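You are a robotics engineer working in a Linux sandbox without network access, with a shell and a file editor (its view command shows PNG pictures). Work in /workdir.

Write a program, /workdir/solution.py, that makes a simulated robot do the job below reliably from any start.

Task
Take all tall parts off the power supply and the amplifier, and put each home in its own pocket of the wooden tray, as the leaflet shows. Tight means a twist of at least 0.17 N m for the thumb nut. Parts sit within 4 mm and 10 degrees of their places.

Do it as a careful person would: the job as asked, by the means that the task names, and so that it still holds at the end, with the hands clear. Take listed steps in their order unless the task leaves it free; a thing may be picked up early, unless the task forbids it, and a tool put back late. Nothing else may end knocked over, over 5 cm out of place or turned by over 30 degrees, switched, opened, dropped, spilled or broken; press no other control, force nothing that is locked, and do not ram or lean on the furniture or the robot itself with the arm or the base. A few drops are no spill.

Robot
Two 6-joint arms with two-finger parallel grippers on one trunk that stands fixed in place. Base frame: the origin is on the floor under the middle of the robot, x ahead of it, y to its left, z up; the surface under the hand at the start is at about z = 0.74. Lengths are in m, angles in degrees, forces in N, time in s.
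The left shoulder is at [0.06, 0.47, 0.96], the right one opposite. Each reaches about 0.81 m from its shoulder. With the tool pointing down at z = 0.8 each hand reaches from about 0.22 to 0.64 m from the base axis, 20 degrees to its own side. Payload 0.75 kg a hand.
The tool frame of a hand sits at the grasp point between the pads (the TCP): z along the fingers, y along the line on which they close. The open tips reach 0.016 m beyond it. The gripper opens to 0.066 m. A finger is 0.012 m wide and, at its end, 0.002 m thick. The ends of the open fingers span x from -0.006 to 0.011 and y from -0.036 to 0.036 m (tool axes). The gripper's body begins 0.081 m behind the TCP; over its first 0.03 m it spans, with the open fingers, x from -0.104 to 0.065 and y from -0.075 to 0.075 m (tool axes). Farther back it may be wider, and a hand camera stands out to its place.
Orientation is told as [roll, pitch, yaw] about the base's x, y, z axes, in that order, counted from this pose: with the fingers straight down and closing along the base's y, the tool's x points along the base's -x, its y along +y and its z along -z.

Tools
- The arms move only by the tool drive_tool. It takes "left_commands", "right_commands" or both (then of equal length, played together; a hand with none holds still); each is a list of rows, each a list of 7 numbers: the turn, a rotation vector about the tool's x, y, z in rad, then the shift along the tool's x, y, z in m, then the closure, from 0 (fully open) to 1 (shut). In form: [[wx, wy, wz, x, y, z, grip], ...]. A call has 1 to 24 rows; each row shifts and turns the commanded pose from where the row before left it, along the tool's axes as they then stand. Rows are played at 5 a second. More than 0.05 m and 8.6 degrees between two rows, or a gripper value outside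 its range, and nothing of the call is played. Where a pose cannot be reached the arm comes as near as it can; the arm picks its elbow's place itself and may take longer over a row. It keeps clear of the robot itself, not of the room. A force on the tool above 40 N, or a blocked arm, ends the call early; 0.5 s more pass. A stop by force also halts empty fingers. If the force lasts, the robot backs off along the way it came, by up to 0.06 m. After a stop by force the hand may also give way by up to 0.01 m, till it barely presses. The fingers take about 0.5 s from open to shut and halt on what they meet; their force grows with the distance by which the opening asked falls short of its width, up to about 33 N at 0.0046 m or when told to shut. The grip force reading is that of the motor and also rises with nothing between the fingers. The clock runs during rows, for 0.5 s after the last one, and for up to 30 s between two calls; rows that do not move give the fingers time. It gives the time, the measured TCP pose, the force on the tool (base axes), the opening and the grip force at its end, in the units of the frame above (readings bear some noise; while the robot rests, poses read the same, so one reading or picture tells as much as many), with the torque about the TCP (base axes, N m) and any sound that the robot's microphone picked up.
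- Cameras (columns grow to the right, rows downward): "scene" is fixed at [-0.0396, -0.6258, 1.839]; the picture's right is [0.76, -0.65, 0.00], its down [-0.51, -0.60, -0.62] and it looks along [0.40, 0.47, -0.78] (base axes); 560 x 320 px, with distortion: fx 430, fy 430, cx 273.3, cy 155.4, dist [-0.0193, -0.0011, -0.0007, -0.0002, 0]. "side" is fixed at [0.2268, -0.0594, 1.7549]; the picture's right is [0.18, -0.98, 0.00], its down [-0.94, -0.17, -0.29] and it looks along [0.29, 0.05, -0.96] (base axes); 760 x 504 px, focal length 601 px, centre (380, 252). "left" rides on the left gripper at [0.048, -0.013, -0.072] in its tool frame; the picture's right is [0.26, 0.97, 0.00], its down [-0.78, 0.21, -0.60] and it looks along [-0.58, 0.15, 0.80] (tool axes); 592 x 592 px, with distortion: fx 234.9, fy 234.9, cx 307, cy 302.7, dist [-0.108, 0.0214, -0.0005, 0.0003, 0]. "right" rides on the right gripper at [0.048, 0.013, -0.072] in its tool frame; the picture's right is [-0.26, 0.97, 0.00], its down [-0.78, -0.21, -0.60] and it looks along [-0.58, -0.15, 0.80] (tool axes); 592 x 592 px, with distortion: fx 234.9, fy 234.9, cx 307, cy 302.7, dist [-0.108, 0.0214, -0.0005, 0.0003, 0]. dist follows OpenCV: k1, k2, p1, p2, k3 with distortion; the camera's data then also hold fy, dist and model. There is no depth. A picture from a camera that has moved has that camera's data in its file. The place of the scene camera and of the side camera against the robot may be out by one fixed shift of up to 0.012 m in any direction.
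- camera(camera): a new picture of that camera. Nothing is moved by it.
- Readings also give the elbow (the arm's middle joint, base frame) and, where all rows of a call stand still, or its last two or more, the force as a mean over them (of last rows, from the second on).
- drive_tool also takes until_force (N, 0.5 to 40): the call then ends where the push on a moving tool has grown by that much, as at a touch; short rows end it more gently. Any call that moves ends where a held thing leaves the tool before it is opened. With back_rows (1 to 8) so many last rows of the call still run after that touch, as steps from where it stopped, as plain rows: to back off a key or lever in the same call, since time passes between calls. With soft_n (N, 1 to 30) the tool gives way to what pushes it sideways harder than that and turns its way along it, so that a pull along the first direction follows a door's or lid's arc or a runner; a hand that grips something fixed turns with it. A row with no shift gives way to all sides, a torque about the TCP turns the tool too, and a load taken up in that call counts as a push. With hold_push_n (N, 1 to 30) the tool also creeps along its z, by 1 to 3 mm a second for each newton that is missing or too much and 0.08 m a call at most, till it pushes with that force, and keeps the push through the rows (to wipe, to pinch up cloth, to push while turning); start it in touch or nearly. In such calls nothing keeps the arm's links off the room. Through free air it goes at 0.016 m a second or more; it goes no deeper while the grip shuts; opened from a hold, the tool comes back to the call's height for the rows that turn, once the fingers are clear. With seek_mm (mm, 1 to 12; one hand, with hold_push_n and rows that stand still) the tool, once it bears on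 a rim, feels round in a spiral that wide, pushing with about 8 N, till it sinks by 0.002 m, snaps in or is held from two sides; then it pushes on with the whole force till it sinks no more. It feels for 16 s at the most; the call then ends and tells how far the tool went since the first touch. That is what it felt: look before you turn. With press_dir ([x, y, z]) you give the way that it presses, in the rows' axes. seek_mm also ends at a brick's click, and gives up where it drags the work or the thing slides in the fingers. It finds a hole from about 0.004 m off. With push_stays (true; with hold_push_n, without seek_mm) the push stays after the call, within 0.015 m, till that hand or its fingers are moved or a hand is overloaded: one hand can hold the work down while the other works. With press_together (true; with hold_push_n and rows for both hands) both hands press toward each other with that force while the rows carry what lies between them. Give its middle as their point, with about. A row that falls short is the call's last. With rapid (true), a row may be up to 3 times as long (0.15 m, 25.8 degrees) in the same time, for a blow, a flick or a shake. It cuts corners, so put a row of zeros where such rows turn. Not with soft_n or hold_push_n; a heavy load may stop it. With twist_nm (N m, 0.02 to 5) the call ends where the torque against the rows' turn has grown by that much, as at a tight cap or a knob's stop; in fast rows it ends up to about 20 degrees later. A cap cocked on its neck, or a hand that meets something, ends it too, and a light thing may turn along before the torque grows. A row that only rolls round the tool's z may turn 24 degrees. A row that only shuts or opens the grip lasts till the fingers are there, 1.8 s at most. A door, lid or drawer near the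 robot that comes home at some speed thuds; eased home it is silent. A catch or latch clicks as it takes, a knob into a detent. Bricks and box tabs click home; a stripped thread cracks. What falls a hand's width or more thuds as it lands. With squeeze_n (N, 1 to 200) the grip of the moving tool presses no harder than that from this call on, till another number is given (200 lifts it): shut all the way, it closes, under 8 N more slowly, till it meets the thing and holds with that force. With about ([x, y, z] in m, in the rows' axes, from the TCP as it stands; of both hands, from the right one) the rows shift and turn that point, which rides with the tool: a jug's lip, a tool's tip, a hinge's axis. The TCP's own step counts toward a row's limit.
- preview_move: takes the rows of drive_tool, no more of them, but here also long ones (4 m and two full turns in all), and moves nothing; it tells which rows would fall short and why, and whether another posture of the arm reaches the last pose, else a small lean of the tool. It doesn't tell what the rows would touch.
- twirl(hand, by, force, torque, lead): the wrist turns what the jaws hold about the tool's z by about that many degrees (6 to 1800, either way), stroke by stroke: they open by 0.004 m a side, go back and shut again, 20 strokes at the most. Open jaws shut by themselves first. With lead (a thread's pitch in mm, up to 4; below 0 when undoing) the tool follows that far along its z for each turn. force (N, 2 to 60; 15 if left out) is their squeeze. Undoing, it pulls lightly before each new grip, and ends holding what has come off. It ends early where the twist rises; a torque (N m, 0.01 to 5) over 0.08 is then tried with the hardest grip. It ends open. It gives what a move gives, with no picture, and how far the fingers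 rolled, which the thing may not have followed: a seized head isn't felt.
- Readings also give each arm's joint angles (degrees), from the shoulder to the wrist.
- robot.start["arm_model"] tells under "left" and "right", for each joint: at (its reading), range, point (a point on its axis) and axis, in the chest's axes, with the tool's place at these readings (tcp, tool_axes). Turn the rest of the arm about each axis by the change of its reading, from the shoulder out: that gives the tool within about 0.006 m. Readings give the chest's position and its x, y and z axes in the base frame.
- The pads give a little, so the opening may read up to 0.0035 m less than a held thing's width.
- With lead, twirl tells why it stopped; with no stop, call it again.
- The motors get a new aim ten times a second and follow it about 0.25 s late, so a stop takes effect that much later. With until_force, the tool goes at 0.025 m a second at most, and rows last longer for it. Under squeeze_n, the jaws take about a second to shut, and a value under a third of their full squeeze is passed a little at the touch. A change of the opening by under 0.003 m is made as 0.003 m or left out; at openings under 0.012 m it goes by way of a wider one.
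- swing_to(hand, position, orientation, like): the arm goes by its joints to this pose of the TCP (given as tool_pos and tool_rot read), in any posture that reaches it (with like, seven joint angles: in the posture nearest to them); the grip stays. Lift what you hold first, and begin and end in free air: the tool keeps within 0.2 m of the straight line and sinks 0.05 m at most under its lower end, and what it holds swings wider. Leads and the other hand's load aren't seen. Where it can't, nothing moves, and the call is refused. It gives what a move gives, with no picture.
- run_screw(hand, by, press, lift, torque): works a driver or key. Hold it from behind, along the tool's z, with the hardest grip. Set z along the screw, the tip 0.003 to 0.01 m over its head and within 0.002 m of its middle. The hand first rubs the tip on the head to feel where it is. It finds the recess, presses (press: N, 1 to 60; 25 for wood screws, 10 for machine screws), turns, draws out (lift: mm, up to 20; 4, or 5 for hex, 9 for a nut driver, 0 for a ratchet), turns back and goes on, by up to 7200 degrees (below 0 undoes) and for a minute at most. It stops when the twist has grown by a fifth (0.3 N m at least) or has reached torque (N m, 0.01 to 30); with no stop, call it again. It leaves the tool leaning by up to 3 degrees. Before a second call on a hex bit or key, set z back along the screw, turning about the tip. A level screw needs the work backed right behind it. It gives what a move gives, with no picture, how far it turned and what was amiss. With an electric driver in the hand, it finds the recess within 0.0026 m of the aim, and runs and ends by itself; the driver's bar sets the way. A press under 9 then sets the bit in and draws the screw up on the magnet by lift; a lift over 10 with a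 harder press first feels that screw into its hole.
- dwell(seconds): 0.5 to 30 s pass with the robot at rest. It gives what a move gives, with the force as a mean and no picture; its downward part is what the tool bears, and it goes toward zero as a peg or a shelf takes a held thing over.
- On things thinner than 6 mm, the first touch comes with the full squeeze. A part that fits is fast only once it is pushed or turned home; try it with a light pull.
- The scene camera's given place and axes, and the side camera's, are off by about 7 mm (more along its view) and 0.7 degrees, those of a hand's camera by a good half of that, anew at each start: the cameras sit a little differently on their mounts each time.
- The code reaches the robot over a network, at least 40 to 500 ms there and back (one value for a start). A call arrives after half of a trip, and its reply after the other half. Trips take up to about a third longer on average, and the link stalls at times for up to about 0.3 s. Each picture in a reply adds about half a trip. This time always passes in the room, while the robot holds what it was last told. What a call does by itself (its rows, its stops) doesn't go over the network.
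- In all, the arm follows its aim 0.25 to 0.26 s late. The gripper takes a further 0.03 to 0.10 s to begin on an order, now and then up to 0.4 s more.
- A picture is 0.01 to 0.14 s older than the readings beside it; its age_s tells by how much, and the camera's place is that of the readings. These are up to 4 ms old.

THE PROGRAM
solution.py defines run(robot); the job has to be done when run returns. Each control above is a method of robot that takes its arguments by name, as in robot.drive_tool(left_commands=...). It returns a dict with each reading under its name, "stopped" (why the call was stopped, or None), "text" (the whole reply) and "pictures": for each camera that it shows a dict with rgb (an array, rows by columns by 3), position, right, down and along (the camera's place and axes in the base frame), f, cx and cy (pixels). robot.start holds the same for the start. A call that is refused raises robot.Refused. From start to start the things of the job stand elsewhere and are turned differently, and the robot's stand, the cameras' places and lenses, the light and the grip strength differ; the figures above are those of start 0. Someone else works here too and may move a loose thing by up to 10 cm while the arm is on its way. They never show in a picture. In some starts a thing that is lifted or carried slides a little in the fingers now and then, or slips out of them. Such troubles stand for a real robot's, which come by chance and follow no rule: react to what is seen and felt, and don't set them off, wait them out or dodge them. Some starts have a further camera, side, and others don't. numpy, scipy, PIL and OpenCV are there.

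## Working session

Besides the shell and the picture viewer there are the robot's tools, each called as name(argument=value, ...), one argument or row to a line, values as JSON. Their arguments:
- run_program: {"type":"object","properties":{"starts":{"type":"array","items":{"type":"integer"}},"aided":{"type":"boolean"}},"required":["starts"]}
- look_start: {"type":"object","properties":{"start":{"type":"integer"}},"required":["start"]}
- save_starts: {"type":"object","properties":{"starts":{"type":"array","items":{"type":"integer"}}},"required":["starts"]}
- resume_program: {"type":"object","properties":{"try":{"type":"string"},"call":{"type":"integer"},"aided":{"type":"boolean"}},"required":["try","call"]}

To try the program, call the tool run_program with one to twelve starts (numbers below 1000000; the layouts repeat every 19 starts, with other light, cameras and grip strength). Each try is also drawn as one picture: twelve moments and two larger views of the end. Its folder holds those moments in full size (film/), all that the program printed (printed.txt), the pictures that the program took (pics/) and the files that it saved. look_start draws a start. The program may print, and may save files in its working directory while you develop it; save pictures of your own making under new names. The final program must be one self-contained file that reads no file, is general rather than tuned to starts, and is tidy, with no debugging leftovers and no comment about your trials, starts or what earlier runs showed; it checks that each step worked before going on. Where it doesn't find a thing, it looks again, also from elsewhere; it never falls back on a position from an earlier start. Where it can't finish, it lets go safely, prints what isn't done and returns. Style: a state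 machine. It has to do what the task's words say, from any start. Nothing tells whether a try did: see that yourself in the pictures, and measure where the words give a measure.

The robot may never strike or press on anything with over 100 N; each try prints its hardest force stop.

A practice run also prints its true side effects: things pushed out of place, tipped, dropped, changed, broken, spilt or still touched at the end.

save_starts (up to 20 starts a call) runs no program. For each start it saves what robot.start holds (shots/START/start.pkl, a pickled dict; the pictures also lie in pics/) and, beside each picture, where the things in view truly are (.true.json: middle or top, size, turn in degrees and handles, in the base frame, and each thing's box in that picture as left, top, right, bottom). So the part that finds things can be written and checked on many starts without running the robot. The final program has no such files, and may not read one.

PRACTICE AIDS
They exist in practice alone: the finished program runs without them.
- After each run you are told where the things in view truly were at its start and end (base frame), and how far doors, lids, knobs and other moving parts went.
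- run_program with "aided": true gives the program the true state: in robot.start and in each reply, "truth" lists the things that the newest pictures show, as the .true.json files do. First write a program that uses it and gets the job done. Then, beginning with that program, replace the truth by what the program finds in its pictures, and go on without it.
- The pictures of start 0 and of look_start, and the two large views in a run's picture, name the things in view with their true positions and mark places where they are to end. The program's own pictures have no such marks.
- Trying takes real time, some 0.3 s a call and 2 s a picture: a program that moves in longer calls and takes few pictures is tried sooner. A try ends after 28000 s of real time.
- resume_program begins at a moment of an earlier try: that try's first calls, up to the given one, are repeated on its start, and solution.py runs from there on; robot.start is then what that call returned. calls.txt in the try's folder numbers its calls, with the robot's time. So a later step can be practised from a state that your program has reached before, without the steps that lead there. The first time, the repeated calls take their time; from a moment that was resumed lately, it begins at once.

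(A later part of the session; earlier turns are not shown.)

View /workdir/v/rv.png

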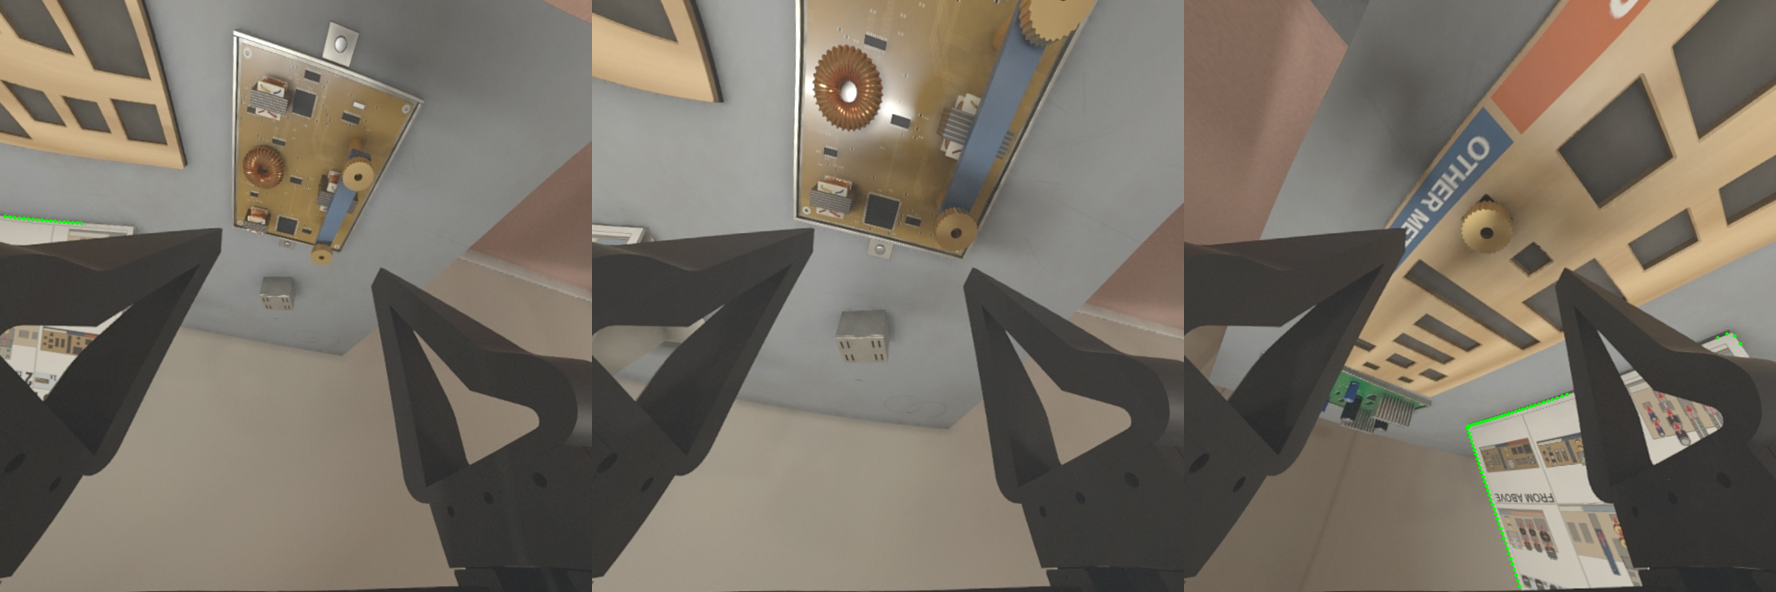

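```bash
cd /workdir && ls && cat build.py && wc -l src/*.py && cat src/a_geometry.py src/b_models.py
```

```text
__pycache__
armfit.py
ba_arm.py
ba_board.py
ba_finger.py
ba_tray.py
board.pkl
build.py
cal0.pkl
cal0.py
cal1.pkl
close.pkl
dev.py
fit0.pkl
fit0.py
fitshape.py
fric.py
geo.py
lag.pkl
lg.sh
lib.py
mk_views.py
pics
plot.py
runs
rv.py
shots
show.py
solution.py
src
start0
t.py
t2.py
t_cal.py
t_lag.py
t_plan.py
t_shape.py
t_shape2.py
t_tau.py
t_tau2.py
tau.pkl
trace.py
tray.pkl
v
views.pkl
x1.py
x2.py
x3.py
x4.py
x5.py
x6.py
xdev.py
xlib.py
import glob,sys
def text(): return ''.join(open(f).read() for f in sorted(glob.glob('/workdir/src/*.py')))
if __name__=='__main__':
    s=text(); open('/workdir/lib.py','w').write(s)
    a=sys.argv[1:]
    if a:
        if a[0]!='final':
            s+='\n\n'+open('/workdir/xdev.py').read()
            if a[0]!='dev': s=s.replace('RESUME=None','RESUME=(%r,%s)'%(a[0],a[1]))
            for f in a:
                if f.endswith('.py'): s+='\n\n'+open(f).read()
        open('/workdir/solution.py','w').write(s)
  214 src/a_geometry.py
  340 src/b_models.py
  370 src/c_vision.py
  162 src/d_arm.py
  286 src/e_plan.py
  212 src/f_job.py
  266 src/g_states.py
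 1850 total
"""Strips the power supply and the amplifier and sorts their tall parts into the tray.

The arms' readings are some millimetres and degrees off, so the program first calibrates
each arm against what its camera sees (fingers, tray, boards) and then works in that
corrected frame.  Every part is carried by a planned grasp, directly or by way of a
put-down that both hands reach, and is looked at before and after each step.
Lengths are in metres unless a table says millimetres; poses are 4 x 4 matrices.
"""
import enum
import functools
import itertools
import math
from dataclasses import dataclass

import cv2
import numpy as np
from scipy.spatial import ConvexHull
from scipy.spatial.transform import Rotation

MM = 0.001
DEG = math.pi / 180
UP = np.array([0.0, 0.0, 1.0])


# ---------------------------------------------------------------- geometry

def rot_x(a):
    c, s = math.cos(a), math.sin(a)
    return np.array([[1, 0, 0], [0, c, -s], [0, s, c]])


def rot_y(a):
    c, s = math.cos(a), math.sin(a)
    return np.array([[c, 0, s], [0, 1, 0], [-s, 0, c]])


def rot_z(a):
    c, s = math.cos(a), math.sin(a)
    return np.array([[c, -s, 0], [s, c, 0], [0, 0, 1]])


def rot_of(vector):
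    return cv2.Rodrigues(np.asarray(vector, float))[0]


def rotvec_of(R):
    return Rotation.from_matrix(R).as_rotvec()


def pose(R=None, p=(0, 0, 0)):
    T = np.eye(4)
    if R is not None:
        T[:3, :3] = R
    T[:3, 3] = p
    return T


def flat_pose(x, y, z, yaw):
    return pose(rot_z(yaw), (x, y, z))


def inv(T):
    return pose(T[:3, :3].T, -T[:3, :3].T @ T[:3, 3])


def apply(T, points):
    return points @ T[:3, :3].T + T[:3, 3]


def shifted(T, by):
    return pose(T[:3, :3], T[:3, 3] + by)


def raised(T, height):
    return shifted(T, UP * height)


def step_of(twist):
    """The small pose given by three shifts and a rotation vector."""
    return pose(rot_of(twist[3:]), twist[:3])


def twist_of(T):
    return np.r_[T[:3, 3], rotvec_of(T[:3, :3])]


def adjoint(T):
    """Carries a twist from T's own frame into the frame that T is given in."""
    R = T[:3, :3]
    return np.block([[R, np.cross(T[:3, 3], R.T).T], [np.zeros((3, 3)), R]])


def between(A, B, share):
    turn = rotvec_of(B[:3, :3] @ A[:3, :3].T)
    return pose(rot_of(turn * share) @ A[:3, :3], A[:3, 3] + (B[:3, 3] - A[:3, 3]) * share)


def gap_between(A, B):
    """Distance and angle between two poses."""
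    cosine = (np.sum(A[:3, :3] * B[:3, :3]) - 1) / 2
    return np.linalg.norm(A[:3, 3] - B[:3, 3]), math.acos(min(1.0, max(-1.0, cosine)))


def yaw_of(T):
    return math.atan2(T[1, 0], T[0, 0])


def tilt_of(T):
    return math.acos(min(1.0, max(-1.0, T[2, 2])))


def wrapped(angle, period=2 * math.pi):
    return (angle + period / 2) % period - period / 2


def unit(v):
    return v / (np.linalg.norm(v, axis=-1, keepdims=True) + 1e-12)


FINGERS_DOWN = np.diag([-1.0, 1.0, -1.0])


def tool_rotation(yaw, lean):
    """Fingers down, their tips leaning toward the heading yaw; they close level."""
    return rot_z(yaw) @ rot_y(-lean) @ FINGERS_DOWN


class Convex:
    """A convex body, for hiding edges and for keeping clear of things."""

    def __init__(self, points):
        hull = ConvexHull(points)
        self.corners = np.asarray(points, float)[hull.vertices]
        planes = hull.equations[np.unique(hull.equations.round(5), axis=0, return_index=True)[1]]
        self.normals, self.offsets = planes[:, :3], planes[:, 3]

    def distance(self, points):
        """A lower bound of each point's distance; below zero inside."""
        return (points @ self.normals.T + self.offsets).max(-1)

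    def hides(self, eye, points, margin):
        """Which points have this body, grown by the margin, between them and the eye."""
        at_eye = self.normals @ eye + self.offsets - margin
        rate = (points - eye) @ self.normals.T
        rate[np.abs(rate) < 1e-12] = 1e-12
        crossing = -at_eye / rate
        enter = np.where(rate < 0, crossing, 0).max(1)
        leave = np.where(rate > 0, crossing, 1).min(1)
        return enter < leave


# ---------------------------------------------------------------- arm kinematics

HANDS = ("left", "right")
SIDE = {"left": 1, "right": -1}
OTHER = {"left": "right", "right": "left"}
UPPER_ARM = np.array([0.05955, 0.0, 0.3])
FOREARM = 0.3
HAND_LENGTH = 0.1998
FULL_GAP = 0.066


def arm_frames(q):
    """Elbow, wrist and the rotations of forearm, wrist and tool, seen from the shoulder."""
    upper = rot_z(q[0]) @ rot_y(q[1])
    fore = upper @ rot_y(q[2])
    rolled = fore @ rot_z(q[3])
    elbow = upper @ UPPER_ARM
    return elbow, elbow + fore[:, 2] * FOREARM, fore, rolled, rolled @ rot_y(q[4]) @ rot_z(q[5])


def forward(q):
    _, wrist, _, _, R = arm_frames(q)
    return pose(R, wrist + R[:, 2] * HAND_LENGTH)


def backward(T):
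    """Joint angles (waist, shoulder, elbow, roll, pitch, spin) with the elbow up, for one pose or many."""
    wx, wy, wz = np.moveaxis(T[..., :3, 3] - T[..., :3, 2] * HAND_LENGTH, -1, 0)
    upper, crook = np.linalg.norm(UPPER_ARM), math.atan2(UPPER_ARM[0], UPPER_ARM[2])
    bend = np.arccos(np.clip((wx ** 2 + wy ** 2 + wz ** 2 - upper ** 2 - FOREARM ** 2) / (2 * upper * FOREARM),
                             -1, 0.998))
    slope = np.arctan2(np.hypot(wx, wy), wz) - np.arctan2(FOREARM * np.sin(bend), upper + FOREARM * np.cos(bend))
    waist = np.arctan2(wy, wx)
    rx, ry, rz = np.moveaxis(T[..., :3, :3], (-2, -1), (0, 1))
    outward, y = np.cos(waist) * rx + np.sin(waist) * ry, np.cos(waist) * ry - np.sin(waist) * rx
    c, s = np.cos(slope + bend), np.sin(slope + bend)
    x, z = c * outward - s * rz, s * outward + c * rz
    return np.stack([waist, slope - crook, bend + crook, np.arctan2(y[2], x[2]),
                     np.arccos(np.clip(z[2], -1, 1)), np.arctan2(z[1], -z[0])], -1)


def gravity_torques(q):
    """About what the arm's own weight puts on each joint, in N m."""
    elbow, wrist, fore, rolled, R = arm_frames(q)
    hand = 0.8 * (R[:, 2] * 0.09 - R[:, 0] * 0.015)
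    beyond_elbow = hand + 1.15 * (wrist - elbow)
    beyond_shoulder = beyond_elbow + 2.06 * elbow

    def about(moment, axis):
        return 9.81 * (moment[0] * axis[1] - moment[1] * axis[0])

    return np.array([0, about(beyond_shoulder, fore[:, 1]), about(beyond_elbow, fore[:, 1]),
                     about(hand, fore[:, 2]), about(hand, rolled[:, 1]), 0])


def camera_mount(hand):
    """Where the hand's camera is meant to sit in the tool frame."""
    s = SIDE[hand]
    along = unit(np.array([-0.576, 0.153 * s, 0.803]))
    right = unit(np.array([along[1], -along[0], 0]))
    return pose(np.c_[right, np.cross(along, right), along], (0.048, -0.013 * s, -0.072))


# ---------------------------------------------------------------- shapes of things

@dataclass
class Edges:
    """Sample points on edges.  sense is +1 where the side that 'out' points to is the
    lighter one, -1 where it is the darker one and 0 where that isn't known."""
    at: np.ndarray
    along: np.ndarray
    out: np.ndarray
    sense: np.ndarray

    def __len__(self):
        return len(self.at)

    def __getitem__(self, which):
        return Edges(self.at[which], self.along[which], self.out[which], self.sense[which])


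def joined(edges):
    return Edges(*(np.concatenate([getattr(e, name) for e in edges])
                   for name in ("at", "along", "out", "sense")))


def line_edge(a, b, out, sense, step):
    """Ends and step in millimetres, as in all the shapes below."""
    a, b = np.array(a, float), np.array(b, float)
    n = max(1, round(np.linalg.norm(b - a) / step))
    share = (np.arange(n)[:, None] + 0.5) / n
    return Edges((a + (b - a) * share) * MM, np.tile(unit(b - a), (n, 1)),
                 np.tile(unit(np.array(out, float)), (n, 1)), np.full(n, sense))


def rectangle_edge(x, y, width, depth, z, sense, step):
    corners = [(x + a * width / 2, y + b * depth / 2, z) for a, b in ((1, -1), (1, 1), (-1, 1), (-1, -1))]
    outs = ((1, 0, 0), (0, 1, 0), (-1, 0, 0), (0, -1, 0))
    return joined([line_edge(corners[i], corners[(i + 1) % 4], outs[i], sense, step) for i in range(4)])


def radials(n):
    angle = (np.arange(n) + 0.5) * 2 * math.pi / n
    return np.c_[np.cos(angle), np.sin(angle), np.zeros(n)]


def circle_edge(x, y, radius, z, sense, step):
    out = radials(max(8, round(2 * math.pi * radius / step)))
    return Edges((out * radius + (x, y, z)) * MM, np.cross(UP, out), out, np.full(len(out), sense))


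def box_corners(xs, ys, zs):
    return np.array(list(itertools.product(xs, ys, zs)), float) * MM


class Box:
    """A combed box has fins, so that its edges along y don't show."""

    def __init__(self, width, depth, low, high, x=0, y=0, combed=False):
        self.ways = (0, 2) if combed else (0, 1, 2)
        self.middle = np.array([x, y, (low + high) / 2])
        self.half = np.array([width, depth, high - low]) / 2
        self.body = Convex(box_corners(*np.c_[self.middle - self.half, self.middle + self.half]))

    def edges(self, eye, step):
        found, axes = [], np.eye(3)
        for k, a, b in itertools.product(self.ways, (1, -1), (1, -1)):
            u, v, w = axes[(k + 1) % 3] * a, axes[(k + 2) % 3] * b, axes[k] * self.half
            middle = self.middle + (u + v) * self.half
            if max((eye / MM - middle) @ u, (eye / MM - middle) @ v) > 0:
                found.append(line_edge(middle - w, middle + w, u + v, 0, step))
        return found


class Cylinder:
    def __init__(self, radius, low, high, x=0, y=0):
        self.radius, self.low, self.high, self.axis = radius, low, high, np.array([x, y, 0])
        ring = radials(16) * radius + self.axis
        self.body = Convex(np.r_[ring + UP * low, ring + UP * high] * MM)

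    def edges(self, eye, step):
        found = []
        for z, face in ((self.low, -1), (self.high, 1)):
            rim = circle_edge(*self.axis[:2], self.radius, z, 0, step)
            found.append(rim[(((eye - rim.at) * rim.out).sum(1) > 0) | ((eye[2] / MM - z) * face > 0)])
        x, y, _ = eye / MM - self.axis
        if math.hypot(x, y) > self.radius:
            for s in (1, -1):
                out = rot_z(math.atan2(y, x) + s * math.acos(self.radius / math.hypot(x, y)))[:, 0]
                foot = self.axis + out * self.radius
                found.append(line_edge(foot + UP * self.low, foot + UP * self.high, out, 0, step))
        return found


class Ring:
    """A torus lying flat."""

    def __init__(self, outer, height):
        self.tube, self.radius = height / 2, outer - height / 2
        self.body = Convex(np.concatenate([
            radials(16) * (self.radius + self.tube * math.cos(a)) + UP * self.tube * (1 + math.sin(a))
            for a in np.array([-90, -45, 0, 45, 90]) * DEG]) * MM)

    def edges(self, eye, step):
        radial = radials(round(2 * math.pi * (self.radius + self.tube) / step))
        core = radial * self.radius + UP * self.tube
        to_eye = eye / MM - core
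        a, b = (to_eye * radial).sum(1), to_eye[:, 2]
        spread = np.arccos(np.minimum(1, self.tube / np.hypot(a, b)))
        angle = np.arctan2(b, a) - spread * np.sign(eye[2] / MM - self.tube)
        out = radial * np.cos(angle)[:, None] + UP * np.sin(angle)[:, None]
        at = core + out * self.tube
        return [Edges(at * MM, unit(np.cross(out, eye / MM - at)), out, np.zeros(len(at), int))]


EDGE_STEP = 2.0


class Shape:
    """A rigid thing: solids, and marks that are seen on them from above."""

    def __init__(self, solids=(), marks=()):
        self.solids = solids
        self.marks = [joined(marks)] if marks else []
        self.bodies = [solid.body for solid in solids]

    def edges(self, eye):
        found = [m[eye[2] > m.at[:, 2]] for m in self.marks]
        for solid in self.solids:
            own = joined(solid.edges(eye, EDGE_STEP))
            for body in self.bodies:
                if body is not solid.body:
                    own = own[~body.hides(eye, own.at, -0.2 * MM)]
            found.append(own)
        return joined(found)


class Outline:
    """Edges that look the same from everywhere."""

    def __init__(self, edges):
        self.lines = joined(edges)

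    def edges(self, eye):
        return self.lines


def finger_shape(gap):
    """The outline of both fingers in the tool frame."""
    lines = (((8.09, 2.74, 14), (13.93, 15.08, -15), (1, 1, 0)),
             ((-2.97, 0.23, 12), (-25.19, 6.4, -48), (-1, -1, 0)),
             ((6, -0.07, 15.1), (-1.5, -0.07, 15.1), (0, -1, 1)))
    half = np.array([0, gap / MM / 2, 0])
    return Outline([line_edge((a + half) * flip, (b + half) * flip, out * flip, 1, 2.0)
                    for a, b, out in lines for flip in np.array([(1, 1, 1), (1, -1, 1)])])


# A finger in slices from its tip back: z, the span in x, the span in y beyond the half gap.
FINGER_SLICES = ((15.6, (-2, 8), (0, 2.4)), (-15, (-13, 14), (3, 15.1)), (-40, (-22.5, 21), (5.5, 26)),
                 (-52, (-26, 27.5), (6.5, 26)), (-81, (-25, 22), (7, 26)))
FINGER_BODIES = {s: [Convex(np.concatenate([box_corners(xs, np.array(ys) * s, [z]) for z, xs, ys in pair]))
                     for pair in (FINGER_SLICES[:3], FINGER_SLICES[2:])] for s in (1, -1)}
FINGER_TIP = np.array([3, 0, 15.6]) * MM

TABLE_Z = 0.74
TRAY_SIZE = (440, 160, 12)
TRAY_Z = TABLE_Z + TRAY_SIZE[2] * MM
POCKET_DEPTH = 6 * MM
BOARD_Z = TABLE_Z + 6.6 * MM

# Pockets in the tray's frame (x along it from the copper end, y away from the labels).
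POCKETS = {
    "transformer": [(-186, 35.5, 44, 37)],
    "choke": [(-132, 35.6, 33, 27), (-84, 35.6, 33, 27)],
    "wide coil": [(-186, -26.3, 49.2, 49.2)],
    "narrow coil": [(-132, -26.2, 37.3, 37.3), (-84, -26.2, 37.3, 37.3)],
    "cover": [(-20, 43.8, 57, 51)],
    "nut": [(-20, -6.1, 18, 18), (-20, -43, 18, 18)],
    "brace": [(39, 8, 21, 123)],
    "long block": [(80, 8, 21, 59), (118, 8, 21, 59)],
    "fat capacitor": [(158, 44, 25, 25), (158, 3, 25, 25)],
    "short block": [(158, -40, 19, 23)],
    "slim capacitor": [(196, 30, 16, 16), (196, -14, 16, 16)],
}
ALL_POCKETS = [pocket for pockets in POCKETS.values() for pocket in pockets]

# The flat chips of each board, which serve as landmarks.
CHIPS = {
    "supply": [(6.7, 75.2, 25.7, 26.4), (-21.5, 75.4, 13.3, 6.9), (53.7, 39.5, 10.1, 5.2), (8.5, 7.7, 13.6, 6.5),
               (35.5, -30.6, 13.5, 4.4), (61.7, -50.2, 12.1, 4.7), (-26.7, -68.1, 16.3, 6.0),
               (17.8, -67.3, 18.7, 18.7), (15.5, -88.7, 13.7, 5.8)],
    "amplifier": [(-27.0, 61.1, 16.3, 8.1), (30.3, 66.0, 15.3, 6.9), (-26.5, 37.8, 22.1, 22.5), (7.2, 44.1, 17.3, 6.9),
                  (43.4, 12.5, 15.5, 7.0), (-26.8, -5.8, 8.9, 5.6), (14.4, -6.7, 10.0, 5.3),
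                  (-27.1, -40.2, 12.6, 4.5), (-9.6, -78.4, 24.2, 24.1)],
}
BOARD_SIZE = (163, 203)
BOARD_OF = {"left": "supply", "right": "amplifier"}


def board_shape(name):
    chips = [rectangle_edge(*chip, 1.2, 1, 2.5) for chip in CHIPS[name]]
    pads = [circle_edge(70.3 * a, 90 * b, 3.4, 0, -1, 2) for a in (1, -1) for b in (1, -1)]
    return Shape(marks=chips + pads)


LANDMARKS = {
    "tray": Shape(marks=[rectangle_edge(*pocket, 0, 1, 4.5) for pocket in ALL_POCKETS]),
    "supply": board_shape("supply"),
    "amplifier": board_shape("amplifier"),
}
LANDMARK_Z = {"tray": TRAY_Z, "supply": BOARD_Z, "amplifier": BOARD_Z}


def cooling_block(width, length, height, fins):
    pitch = (length - 1.8) / (fins - 1)
    marks = []
    for k, s in itertools.product(range(fins - 1), (1, -1)):
        a, b = (k * pitch + 1.8 - length / 2, (k + 1) * pitch - length / 2)
        marks += [line_edge((s * 2.2, a, height), (s * width / 2, a, height), (0, 1, 0), -1, 3.5),
                  line_edge((s * 2.2, b, height), (s * width / 2, b, height), (0, -1, 0), -1, 3.5),
                  line_edge((s * 2.2, a, height), (s * 2.2, b, height), (s, 0, 0), -1, 2.5)]
    return Shape([Box(width, length, 0, height, combed=True)], marks)


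@dataclass(eq=False)
class Kind:
    """A sort of part and the leaflet's step that it belongs to.

    Each grip is (heading of the tool, width, height of the pinch), in degrees and millimetres,
    the best first.  symmetry counts the turns about its axis that leave it the same, 0 if it is round.
    """
    name: str
    step: int
    shape: Shape
    grips: tuple
    symmetry: int
    tips_over: bool = True

    def corners(self):
        return Convex(np.concatenate([body.corners for body in self.shape.bodies])).corners

    def cloud(self):
        """Points that fill the box or the drum round it."""
        low, high = self.corners.min(0), self.corners.max(0)
        points = np.array(list(itertools.product(*(np.linspace(a, b, 2 + int((b - a) / 0.012))
                                                   for a, b in zip(low, high)))))
        if not self.symmetry:
            points[:, :2] *= np.minimum(1, high[0] / (np.linalg.norm(points[:, :2], axis=1, keepdims=True) + 1e-9))
        return points

    def middle(self):
        return UP * self.corners[:, 2].max() / 2

    def turns(self):
        count = self.symmetry or 24
        return np.array([pose(rot_z(2 * math.pi * k / count)) for k in range(count)])

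    def attitudes(self, step, upright_only=False):
        """The poses in which it rests on a level floor, with its middle over the origin."""
        quarter = math.pi / 2
        sides = [(np.eye(3), self.symmetry)]
        if self.tips_over and not upright_only:
            sides += [(rot_y(math.pi), self.symmetry), (rot_y(quarter), 1)]
            sides += [(rot_x(quarter), 1)] if self.symmetry else []
            sides += [(rot_y(-quarter), 1), (rot_x(-quarter), 1)] if self.symmetry == 1 else []
        found = []
        for side, symmetry in sides:
            for yaw in np.arange(0, 2 * math.pi / symmetry - 1e-6, step) if symmetry else [0]:
                R = rot_z(yaw) @ side
                found.append(pose(R, -np.r_[(R @ self.middle)[:2], (self.corners @ R[2]).min()]))
        return np.array(found)


# Within each step the low parts come first, since tall neighbours get in the hand's way.
KINDS = {kind.name: kind for kind in (
    Kind("nut", 2, Shape([Cylinder(7.5, 0, 8.6), Cylinder(12.4, 8.6, 17.5)], [circle_edge(0, 0, 3.2, 17.5, 1, 1.5)]),
         ((0, 25, 13),), 0),
    Kind("brace", 2, Shape([Box(18, 120, 0, 8)]), ((90, 18, 6.5), (90, 18, 8)), 2, tips_over=False),
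    Kind("cover", 2, Shape([Box(54, 48, 0, 43)], [rectangle_edge(x, y, 2.8, 11, 43, 1, 2.8)
                                                  for x in (-21, -14, 14, 21) for y in (-12.3, 12.3)]),
         ((0, 48, 30), (90, 54, 30)), 2),
    Kind("narrow coil", 3, Shape([Ring(16, 14.5)]), ((0, 33, 8),), 0, tips_over=False),
    Kind("wide coil", 3, Shape([Ring(22, 17.8)]), ((0, 45, 9.5),), 0, tips_over=False),
    Kind("choke", 3, Shape([Box(30, 11.4, 0, 26), Box(21, 24, 3.5, 22.8)]), ((90, 30, 16), (0, 24, 16)), 1),
    Kind("transformer", 3, Shape([Box(41, 15, 0, 34), Box(28.5, 34, 4.5, 29.5)]), ((90, 41, 21), (0, 34, 21)), 1),
    Kind("short block", 4, cooling_block(16, 18.9, 24, 4), ((90, 16, 16), (0, 20, 16)), 2),
    Kind("slim capacitor", 4, Shape([Cylinder(6.5, 0, 25)], [circle_edge(0, 0, 4.9, 25.4, -1, 1.5)]),
         ((0, 13, 17),), 0),
    Kind("long block", 4, cooling_block(18, 54.6, 34, 9), ((90, 18, 24), (0, 56, 24)), 2),
    Kind("fat capacitor", 4, Shape([Cylinder(11, 0, 36)], [circle_edge(0, 0, 8.1, 36.4, -1, 1.5)]),
         ((0, 22, 25),), 0),
)}

# What has to come off the supply before a part is free.
HELD_BY = {"brace": "nut", "transformer": "brace"}
STUDS = [Cylinder(radius, 0, height, -38, y).body for radius, height in ((5.5, 42.4), (3, 57)) for y in (50, -50)]

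# Where the parts sit on their boards: kind, x, y and the height of the foot.
SEATS = {
    "supply": [("nut", -38, 50, 50.4), ("nut", -38, -50, 50.4), ("brace", -38, 0, 42.4), ("wide coil", 45, 0, 0),
               ("choke", 45, 68, 0), ("choke", 45, -68, 0), ("transformer", -38, 0, 0)],
    "amplifier": [("narrow coil", -54, -68, 0), ("narrow coil", 54, -68, 0), ("slim capacitor", -54, -11, 0),
                  ("slim capacitor", 54, -11, 0), ("fat capacitor", 0, 16, 0), ("fat capacitor", 0, 70, 0),
                  ("short block", 0, -45, 0), ("long block", -54, 56, 0), ("long block", 54, 56, 0)],
}

# The leaflet leans back from its lower edge, which runs along y.
LEAFLET_CORNERS = [(0, -210, 6), (0, 210, 6), (148.5, 210, 266), (148.5, -210, 266)]
LEAFLET = Outline([line_edge(LEAFLET_CORNERS[i], LEAFLET_CORNERS[(i + 1) % 4], out, -1, 8)
                   for i, out in enumerate(((-0.5, 0, -1), (0, 1, 0), (0.5, 0, 1), (0, -1, 0)))])


def outline_points(xs, ys, z, step):
    return rectangle_edge(np.mean(xs), np.mean(ys), xs[1] - xs[0], ys[1] - ys[0], z, 0, step).at


def finger_points():
    """Points on the finger on the +y side, with y counted from the half gap."""
    slices = np.array([(z, *xs, *ys) for z, xs, ys in FINGER_SLICES[::-1]])
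    points = []
    for z in (15.6, 12, 8, 3, -3, -9, -15, -23, -32, -42, -52, -66):
        x0, x1, y0, y1 = (np.interp(z, slices[:, 0], slices[:, k]) for k in (1, 2, 3, 4))
        points += [(x, y1, z) for x in np.linspace(x0, x1, 3 if z > -20 else 5)] + [(x0, y0, z), (x1, y0, z)]
    return np.array(points) * MM


FINGER_POINTS = finger_points()
BODY_POINTS = np.concatenate(
    [outline_points((-37, 37), (-75, 75), z, 12) for z in (-81, -111)]
    + [outline_points((-104, -45), (-25, 25), z, 12) for z in (-81, -125)]
    + [outline_points((40, 66), (-25, 25), z, 10) for z in (-68, -90)]
    + [outline_points((-45, 45), (-45, 45), z, 25) for z in (-160, -230)])


def both_fingers(gap):
    points = FINGER_POINTS + (0, gap / 2, 0)
    return np.r_[points, points * (1, -1, 1)]
```

```bash
cd /workdir && cat src/c_vision.py
```

```text
# ---------------------------------------------------------------- fitting shapes to pictures

class View:
    """A picture with its lens; 'pose' is the camera's place in the world."""

    def __init__(self, picture):
        self.rgb = picture["rgb"]
        self.focal = np.array([picture["f"], picture.get("fy", picture["f"])])
        self.centre = np.array([picture["cx"], picture["cy"]])
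        self.dist = np.asarray(picture.get("dist", np.zeros(5)), float)
        axes = np.array([picture["right"], picture["down"], picture["along"]]).T
        self.pose = pose(Rotation.from_matrix(axes).as_matrix(), picture["position"])
        self.size = np.array(self.rgb.shape[1::-1])
        self.image = self.rgb.astype(np.float32)
        self.fingers = []
        self._slopes = {}

    def pixels(self, points):
        """Pixels of points that are given in the camera's frame."""
        depth = np.maximum(points[..., 2], 1e-3)
        x, y = np.clip(points[..., 0] / depth, -3, 3), np.clip(points[..., 1] / depth, -3, 3)
        k1, k2, p1, p2 = self.dist[:4]
        r2 = x * x + y * y
        k = 1 + r2 * (k1 + k2 * r2)
        return np.stack([x * k + 2 * p1 * x * y + p2 * (r2 + 2 * x * x),
                         y * k + 2 * p2 * x * y + p1 * (r2 + 2 * y * y)], -1) * self.focal + self.centre

    def project(self, points):
        return self.pixels(apply(inv(self.pose), points))

    def inside(self, pixels, border=4):
        return ((pixels > border) & (pixels < self.size - 1 - border)).all(-1)

    def sample(self, pixels):
        pixels = pixels.astype(np.float32)
        return cv2.remap(self.image, pixels[..., 0], pixels[..., 1], cv2.INTER_LINEAR,
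                         borderMode=cv2.BORDER_REPLICATE)

    def slopes(self, blur):
        """Gradients of the log colours, as [row, column, channel, x or y]."""
        if blur not in self._slopes:
            soft = cv2.GaussianBlur(np.log(self.image + DARK), (0, 0), blur)
            self._slopes[blur] = np.stack([cv2.Sobel(soft, -1, 1, 0), cv2.Sobel(soft, -1, 0, 1)], -1) * blur / 3.2
        return self._slopes[blur]

    def visible(self, shape, T, bodies):
        """The edges of a shape at pose T that neither the fingers nor these bodies hide."""
        edges = shape.edges(apply(inv(T), self.pose[:3, 3]))
        in_camera = apply(inv(self.pose) @ T, edges.at)
        edges = edges[(in_camera[:, 2] > 0.02) & self.inside(self.pixels(in_camera))]
        for body, place, margin in list(self.fingers) + list(bodies):
            back = inv(place)
            edges = edges[~body.hides(apply(back, self.pose[:3, 3]), apply(back @ T, edges.at), margin)]
        return edges

    def covered(self, bodies):
        """The pixels that show the fingers or these bodies."""
        cells = np.stack(np.meshgrid(*(np.arange(1.5, n, 4) for n in self.size)), -1)
        plain = cv2.undistortPoints(((cells - self.centre) / self.focal).reshape(-1, 1, 2), np.eye(3), self.dist)
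        rays, mask = np.c_[plain[:, 0], np.ones(len(plain))], np.zeros(len(plain), bool)
        for body, place, margin in self.fingers + bodies:
            M = inv(place) @ self.pose
            mask |= body.hides(M[:3, 3], apply(M, rays), margin + MM)
        return mask.reshape(cells.shape[:2]).repeat(4, 0).repeat(4, 1)

    def traces(self, edges, T):
        """Pixels of the edges at pose T, and their normals in the picture."""
        M = inv(self.pose) @ T
        at = self.pixels(apply(M, edges.at))
        along = unit(self.pixels(apply(M, edges.at + edges.along * 1e-4)) - at)
        normal = np.c_[-along[:, 1], along[:, 0]]
        outward = self.pixels(apply(M, edges.at + edges.out * 1e-4)) - at
        return at, normal * np.where((outward * normal).sum(1) < 0, -1, 1)[:, None]

    def rates(self, edges, T, normal):
        """Pixels that each edge moves along its normal per twist of the shape in its own frame."""
        M = inv(self.pose) @ T
        points = apply(M, edges.at)
        at = self.pixels(points)
        slope = np.stack([((self.pixels(points + d * 1e-5) - at) * normal).sum(1) for d in np.eye(3)], 1) / 1e-5
        slope = slope @ M[:3, :3]
        return np.c_[slope, np.cross(edges.at, slope)]

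    def nearest_edges(self, at, normal, sense, reach):
        """Offset along each normal to the likeliest edge, and that edge's contrast."""
        s = np.arange(-reach - 1.5, reach + 1.6, 0.5)
        line = at[:, None] + normal[:, None] * s[None, :, None]
        along = np.c_[normal[:, 1], -normal[:, 0]][:, None]
        colours = sum(self.sample(line + along * k) for k in (-1.2, 0, 1.2)) / 3
        change = colours[:, 2:] - colours[:, :-2]
        strength = np.where(sense[:, None] == 0, np.sqrt((change ** 2).mean(2)), change.mean(2) * sense[:, None])
        contrast = strength / (colours[:, 1:-1].mean(2) + DARK)
        before, here, after = strength[:, :-2], strength[:, 1:-1], strength[:, 2:]
        contrast, s = contrast[:, 1:-1], s[2:-2]
        merit = np.where((here >= before) & (here > after) & (contrast > FAINT),
                         contrast / (contrast + 0.1 + 1e-3 * (contrast < 0)) * np.exp(-(s / reach) ** 2), 0)
        row, best = np.arange(len(at)), merit.argmax(1)
        a, b, c = before[row, best], here[row, best], after[row, best]
        offset = s[best] + 0.25 * np.clip((a - c) / np.minimum(a - 2 * b + c, -1e-6), -1, 1)
        return offset, np.where(merit[row, best] > 0, contrast[row, best], 0)


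DARK = 12.0
FAINT = 0.02
EDGE_NOISE = 0.9


@dataclass
class Fit:
    pose: np.ndarray
    support: float
    count: int
    information: np.ndarray


def spread_of(shift, turn, about=np.eye(4)):
    """Columns: how far a pose may be out along and round the axes of 'about', as twists in its own frame."""
    return adjoint(about) @ np.diag(np.r_[np.broadcast_to(shift, 3) * MM, np.broadcast_to(turn, 3) * DEG])


def refine(sights, shape, guess, spread, start=None, reaches=(4, 3, 2, 2)):
    """Draws a shape onto the edges of the (view, hiding bodies) pairs in sights."""
    z = np.zeros(spread.shape[1]) if start is None else start.copy()
    information, support, count = np.zeros((6, 6)), 0.0, 0
    for reach in reaches:
        T = guess @ step_of(spread @ z)
        found = []
        for view, bodies in sights:
            edges = view.visible(shape, T, bodies)
            if len(edges):
                at, normal = view.traces(edges, T)
                found.append((view.rates(edges, T, normal), *view.nearest_edges(at, normal, edges.sense, reach)))
        if not found:
            break
        rates, offset, contrast = (np.concatenate(x) for x in zip(*found))
        J, trust, move = rates @ spread, contrast / (contrast + 0.04), np.zeros(len(z))
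        for width in (0.6, 0.4, 0.3, 0.25):
            weight = trust / (1 + ((offset - J @ move) / (reach * width)) ** 2) ** 2 / EDGE_NOISE ** 2
            move = np.linalg.solve(J.T @ (J * weight[:, None]) + np.eye(len(z)), J.T @ (weight * offset) - z)
        z += move
        information = rates.T @ (rates * weight[:, None])
        support, count = np.mean(trust * np.exp(-((offset - J @ move) / 0.8) ** 2)), len(offset)
    return Fit(guess @ step_of(spread @ z), float(support), count, information)


def edge_scores(view, edges, normal, poses, blur, blind=None):
    """For each of many poses and each edge: how well it lies on the picture's gradients, and if it is in sight."""
    M = (inv(view.pose) @ poses).astype(np.float32)
    at = view.pixels(edges.at.astype(np.float32) @ M[:, :3, :3].transpose(0, 2, 1) + M[:, None, :3, 3])
    cell = np.clip(at + 0.5, 0, view.size - 1).astype(np.int32)
    slopes = view.slopes(blur)[cell[..., 1], cell[..., 0]]
    across = slopes[..., 0] * normal[..., 0, None] + slopes[..., 1] * normal[..., 1, None]
    strength = np.where(edges.sense == 0, np.sqrt((across ** 2).mean(-1)), across.mean(-1) * edges.sense)
    total = np.sqrt((slopes ** 2).sum(-1).mean(-1))
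    in_sight = view.inside(at) if blind is None else view.inside(at) & ~blind[cell[..., 1], cell[..., 0]]
    return strength * np.abs(strength) / (total * (total + 0.12) + 1e-9) * in_sight, in_sight


def search(sights, shape, guess, spread, tries=4):
    """The best fit within about three spreads of the guess."""
    view, edges = max(((view, view.visible(shape, guess, bodies)) for view, bodies in sights), key=lambda e: len(e[1]))
    if len(edges) < 12:
        return Fit(guess, 0.0, 0, np.zeros((6, 6)))
    edges = edges[::math.ceil(len(edges) / 130)]
    _, normal = view.traces(edges, guess)
    _, sizes, ways = np.linalg.svd(view.rates(edges, guess, normal) @ spread / math.sqrt(len(edges)), False)
    pitch = 1.5
    while np.prod(2 * np.floor(2.8 * sizes / pitch) + 1) > 20000:
        pitch *= 1.15
    grid = np.stack(np.meshgrid(*(np.arange(-n, n + 1) * pitch / max(size, 1e-9)
                                  for size, n in zip(sizes, np.floor(2.8 * sizes / pitch)))), -1)
    grid = grid.reshape(-1, len(sizes))
    grid = grid[np.linalg.norm(grid, axis=1) < 3.2]
    twists = grid @ ways @ spread.T
    steps = np.tile(np.eye(4), (len(grid), 1, 1))
    steps[:, :3, :3], steps[:, :3, 3] = Rotation.from_rotvec(twists[:, 3:]).as_matrix(), twists[:, :3]
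    blur = max(1.0, round(pitch * 1.5) / 2)
    scores = np.concatenate([edge_scores(view, edges, normal, guess @ steps[i:i + 1000], blur)[0].mean(1)
                             for i in range(0, len(grid), 1000)])
    scores -= 0.002 * (grid ** 2).sum(1)
    reaches = [r for r in (14, 9, 6, 4) if r < 2.7 * pitch] + [3, 2, 2]
    fits = []
    while len(fits) < tries and scores.max() > -1:
        best = grid[scores.argmax()]
        scores[np.linalg.norm((grid - best) * sizes, axis=1) < 1.8 * pitch] = -2
        fits.append(refine(sights, shape, guess, spread, best @ ways, reaches))
    return max(fits, key=lambda fit: fit.support * min(1, fit.count / (0.8 * max(f.count for f in fits) + 1)))


def sweep(sights, shape, attitudes, tiles, pitch, count):
    """The likeliest poses of a shape that rests in one of these attitudes on one of the tiles' points."""
    blinds = [view.covered(bodies) for view, bodies in sights]
    found = []
    for points, attitude in itertools.product(tiles, attitudes):
        poses = np.tile(attitude, (len(points), 1, 1))
        poses[:, :3, 3] += points
        T, total, seen = shifted(attitude, points.mean(0)), np.zeros(len(points)), np.full(len(points), 60.0)
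        for (view, _), blind in zip(sights, blinds):
            if view.inside(view.project(T[:3, 3]), -30):
                edges = shape.edges(apply(inv(T), view.pose[:3, 3]))
                edges = edges[::math.ceil(len(edges) / 90)]
                blur = max(1.0, round(1.2 * view.focal[0] * pitch / gap_between(T, view.pose)[0]) / 2)
                scores, in_sight = edge_scores(view, edges, view.traces(edges, T)[1], poses, blur, blind)
                total, seen = total + scores.sum(1), seen + in_sight.sum(1)
        found.append(((total / seen).max(), poses[(total / seen).argmax()]))
    best = []
    for _, T in sorted(found, key=lambda entry: -entry[0]):
        if len(best) < count and all(np.greater(gap_between(T, other), (3 * pitch, 25 * DEG)).any() for other in best):
            best.append(T)
    return best


def overhead(view, middle, size, pitch):
    """The level plane through middle as seen from above: x to the right, y downward."""
    xs, ys = ((np.arange(round(extent / pitch)) + 0.5) * pitch - extent / 2 for extent in size)
    points = np.stack(np.broadcast_arrays(xs[None, :], ys[:, None], 0.0), -1) + middle
    return view.sample(view.project(points)), points


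def plan_drawing(name, yaw, pitch):
    """A rough coloured plan of the tray or a board, lying on the bench, with a weight for each cell."""
    width, depth = TRAY_SIZE[:2] if name == "tray" else BOARD_SIZE
    if name == "tray":
        patches = [((0, 0, width, depth), (190, 145, 95)), ((-138, -69, 160, 18), (190, 75, 40)),
                   ((2, -69, 112, 18), (55, 85, 120)), ((140, -69, 156, 18), (200, 200, 195))]
        patches += [(pocket, (60, 56, 52)) for pocket in ALL_POCKETS]
    else:
        patches = [((0, 0, width, depth), (140, 135, 125)),
                   ((0, 0, width - 11, depth - 11), (135, 95, 40) if name == "supply" else (30, 105, 50))]
        patches += [(chip, (50, 48, 48)) for chip in CHIPS[name]]
    outline = (0, 0, width + 30, depth + 30)
    half = np.ceil(np.abs(rot_z(yaw)[:2, :2]) @ outline[2:] * MM / 2 / pitch).astype(int)
    xs, ys = (np.arange(-n, n + 1) * pitch / MM for n in half)
    local = np.stack(np.broadcast_arrays(xs[None, :], ys[:, None]), -1) @ rot_z(yaw)[:2, :2]

    def covered(patch):
        return np.clip(0.5 + (np.array(patch[2:]) / 2 - np.abs(local - patch[:2])) * MM / pitch, 0, 1).prod(-1)

    drawing = np.full(local.shape[:2] + (3,), 112.0)
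    for patch, colour in patches:
        drawing += (np.array(colour) - drawing) * covered(patch)[..., None]
    return drawing.astype(np.float32), covered(outline).astype(np.float32)


def opponent_colours(image):
    """Lightness and two hue channels that a colour cast only shifts."""
    r, g, b = np.log(image + DARK).transpose(2, 0, 1)
    return [(r + g + b) / 6, r - g, (r + g) / 2 - b]


def match_plan(view, name, middle, size, yaws, pitch=4 * MM):
    """Where on the bench the plan of the tray or a board fits a view best: (score, pose)."""
    image, points = overhead(view, np.array([*middle, LANDMARK_Z[name]]), size, pitch)
    channels, best = opponent_colours(image), (-1.0, None)
    for yaw in yaws:
        drawing, weight = plan_drawing(name, yaw, pitch)
        weight /= weight.sum()
        product = variance = norm = 0
        for seen, drawn in zip(channels, opponent_colours(drawing)):
            drawn = drawn - (drawn * weight).sum()
            product = product + cv2.filter2D(seen, -1, drawn * weight)
            variance = variance + cv2.filter2D(seen ** 2, -1, weight) - cv2.filter2D(seen, -1, weight) ** 2
            norm += (drawn ** 2 * weight).sum()
        score = product / np.sqrt(norm * (np.maximum(variance, 0) + 0.2 * norm))
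        cell = np.unravel_index(score.argmax(), score.shape)
        if score[cell] > best[0]:
            best = float(score[cell]), pose(rot_z(yaw), points[cell])
    return best


# ---------------------------------------------------------------- calibration

class Calibration:
    """A Kalman filter over the arms' errors and the places of tray and boards.

    Of each arm it holds the joints' offsets, their give under the arm's weight, the
    shoulder's pose and the camera's pose on the hand; of each landmark x, y and yaw.
    """
    ARM_SPREAD = np.r_[np.array([1.3, 1, 1, 3, 2.5, 3.5]) * DEG, np.array([0.03, 0.15, 0.2, 0.2]) * DEG,
                       [3 * MM] * 3, [0.3 * DEG] * 2, [4.5 * MM] * 3, [0.55 * DEG] * 3]
    USUAL_GIVE = np.array([0, -0.1, -0.4, -0.1]) * DEG
    SLACK = np.diag(np.r_[[0.3 * MM] * 3, [0.1 * DEG] * 3] ** 2)

    def __init__(self, shoulders):
        self.shoulders = shoulders
        n = len(self.ARM_SPREAD)
        self.slots = {hand: np.arange(n) + n * i for i, hand in enumerate(HANDS)}
        self.slots.update({name: np.arange(3) + 2 * n + 3 * i for i, name in enumerate(LANDMARKS)})
        self.x = np.zeros(2 * n + 3 * len(LANDMARKS))
        self.P = np.diag(np.r_[self.ARM_SPREAD, self.ARM_SPREAD, np.ones(3 * len(LANDMARKS))] ** 2)
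        self.prior, self.history = (self.x.copy(), self.P.copy()), []

    def set_landmark(self, name, T, shift, turn):
        """Forgets what was known of a landmark's place."""
        slot = self.slots[name]
        for x, P in ((self.x, self.P), self.prior):
            x[slot] = T[0, 3], T[1, 3], yaw_of(T)
            P[slot, :] = P[:, slot] = 0
            P[slot, slot] = shift ** 2, shift ** 2, turn ** 2

    def landmark(self, name, x=None):
        u, v, yaw = (self.x if x is None else x)[self.slots[name]]
        return flat_pose(u, v, LANDMARK_Z[name], yaw)

    def shoulder(self, hand, x=None):
        own = (self.x if x is None else x)[self.slots[hand]]
        return pose(rot_x(own[13]) @ rot_y(own[14]), self.shoulders[hand] + own[10:13])

    def joint_errors(self, hand, q, x=None):
        own = (self.x if x is None else x)[self.slots[hand]]
        return own[:6] + np.r_[0, own[6:10] + self.USUAL_GIVE, 0] * gravity_torques(q)

    def tool(self, hand, q, x=None):
        """The tool's true pose at these joint readings."""
        return self.shoulder(hand, x) @ forward(q + self.joint_errors(hand, q, x))

    def joints(self, hand, T):
        """The joint readings at which the tool truly stands at T."""
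        q = backward(inv(self.shoulder(hand)) @ T)
        return q - self.joint_errors(hand, q - self.x[self.slots[hand][:6]])

    def mount(self, hand, x=None):
        return camera_mount(hand) @ step_of((self.x if x is None else x)[self.slots[hand][15:]])

    def sighting(self, hand, q, name, x):
        """The pose of a landmark, or of the fingers, in the camera's frame."""
        if name == "fingers":
            return inv(self.mount(hand, x))
        return inv(self.tool(hand, q, x) @ self.mount(hand, x)) @ self.landmark(name, x)

    def linearised(self, hand, q, name, x):
        """The sighting, and its rates as twists of the camera."""
        seen = self.sighting(hand, q, name, x)
        rates = np.zeros((6, len(x)))
        for i in np.r_[self.slots[hand], self.slots.get(name, [])].astype(int):
            nudged = x.copy()
            nudged[i] += 1e-6
            D = self.sighting(hand, q, name, nudged) @ inv(seen)
            rates[:, i] = np.r_[D[:3, 3], D[2, 1], D[0, 2], D[1, 0]] / 1e-6
        return seen, rates

    def expect(self, hand, q, name):
        """The expected sighting, and its spread in the landmark's own frame."""
        seen, rates = self.linearised(hand, q, name, self.x)
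        carry = adjoint(inv(seen))
        return seen, carry @ np.linalg.cholesky(rates @ self.P @ rates.T + self.SLACK)

    def learn(self, hand, q, name, seen, information):
        carry = adjoint(seen)
        noise = carry @ np.linalg.inv(information + np.eye(6) * 25) @ carry.T
        entry = hand, q, name, seen, noise + self.SLACK * (0.1 if name == "fingers" else 1)
        self.history.append(entry)
        self.update(entry, self.x.copy())

    def update(self, entry, about):
        hand, q, name, seen, noise = entry
        expected, H = self.linearised(hand, q, name, about)
        gain = self.P @ H.T @ np.linalg.inv(H @ self.P @ H.T + noise)
        self.x = self.x + gain @ (twist_of(seen @ inv(expected)) - H @ (self.x - about))
        keep = np.eye(len(self.x)) - gain @ H
        self.P = keep @ self.P @ keep.T + gain @ noise @ gain.T

    def reconsider(self):
        """Goes over the sightings so far again, linearised about the present estimate."""
        about = self.x.copy()
        self.x, self.P = self.prior[0].copy(), self.prior[1].copy()
        for entry in self.history:
            self.update(entry, about)
```

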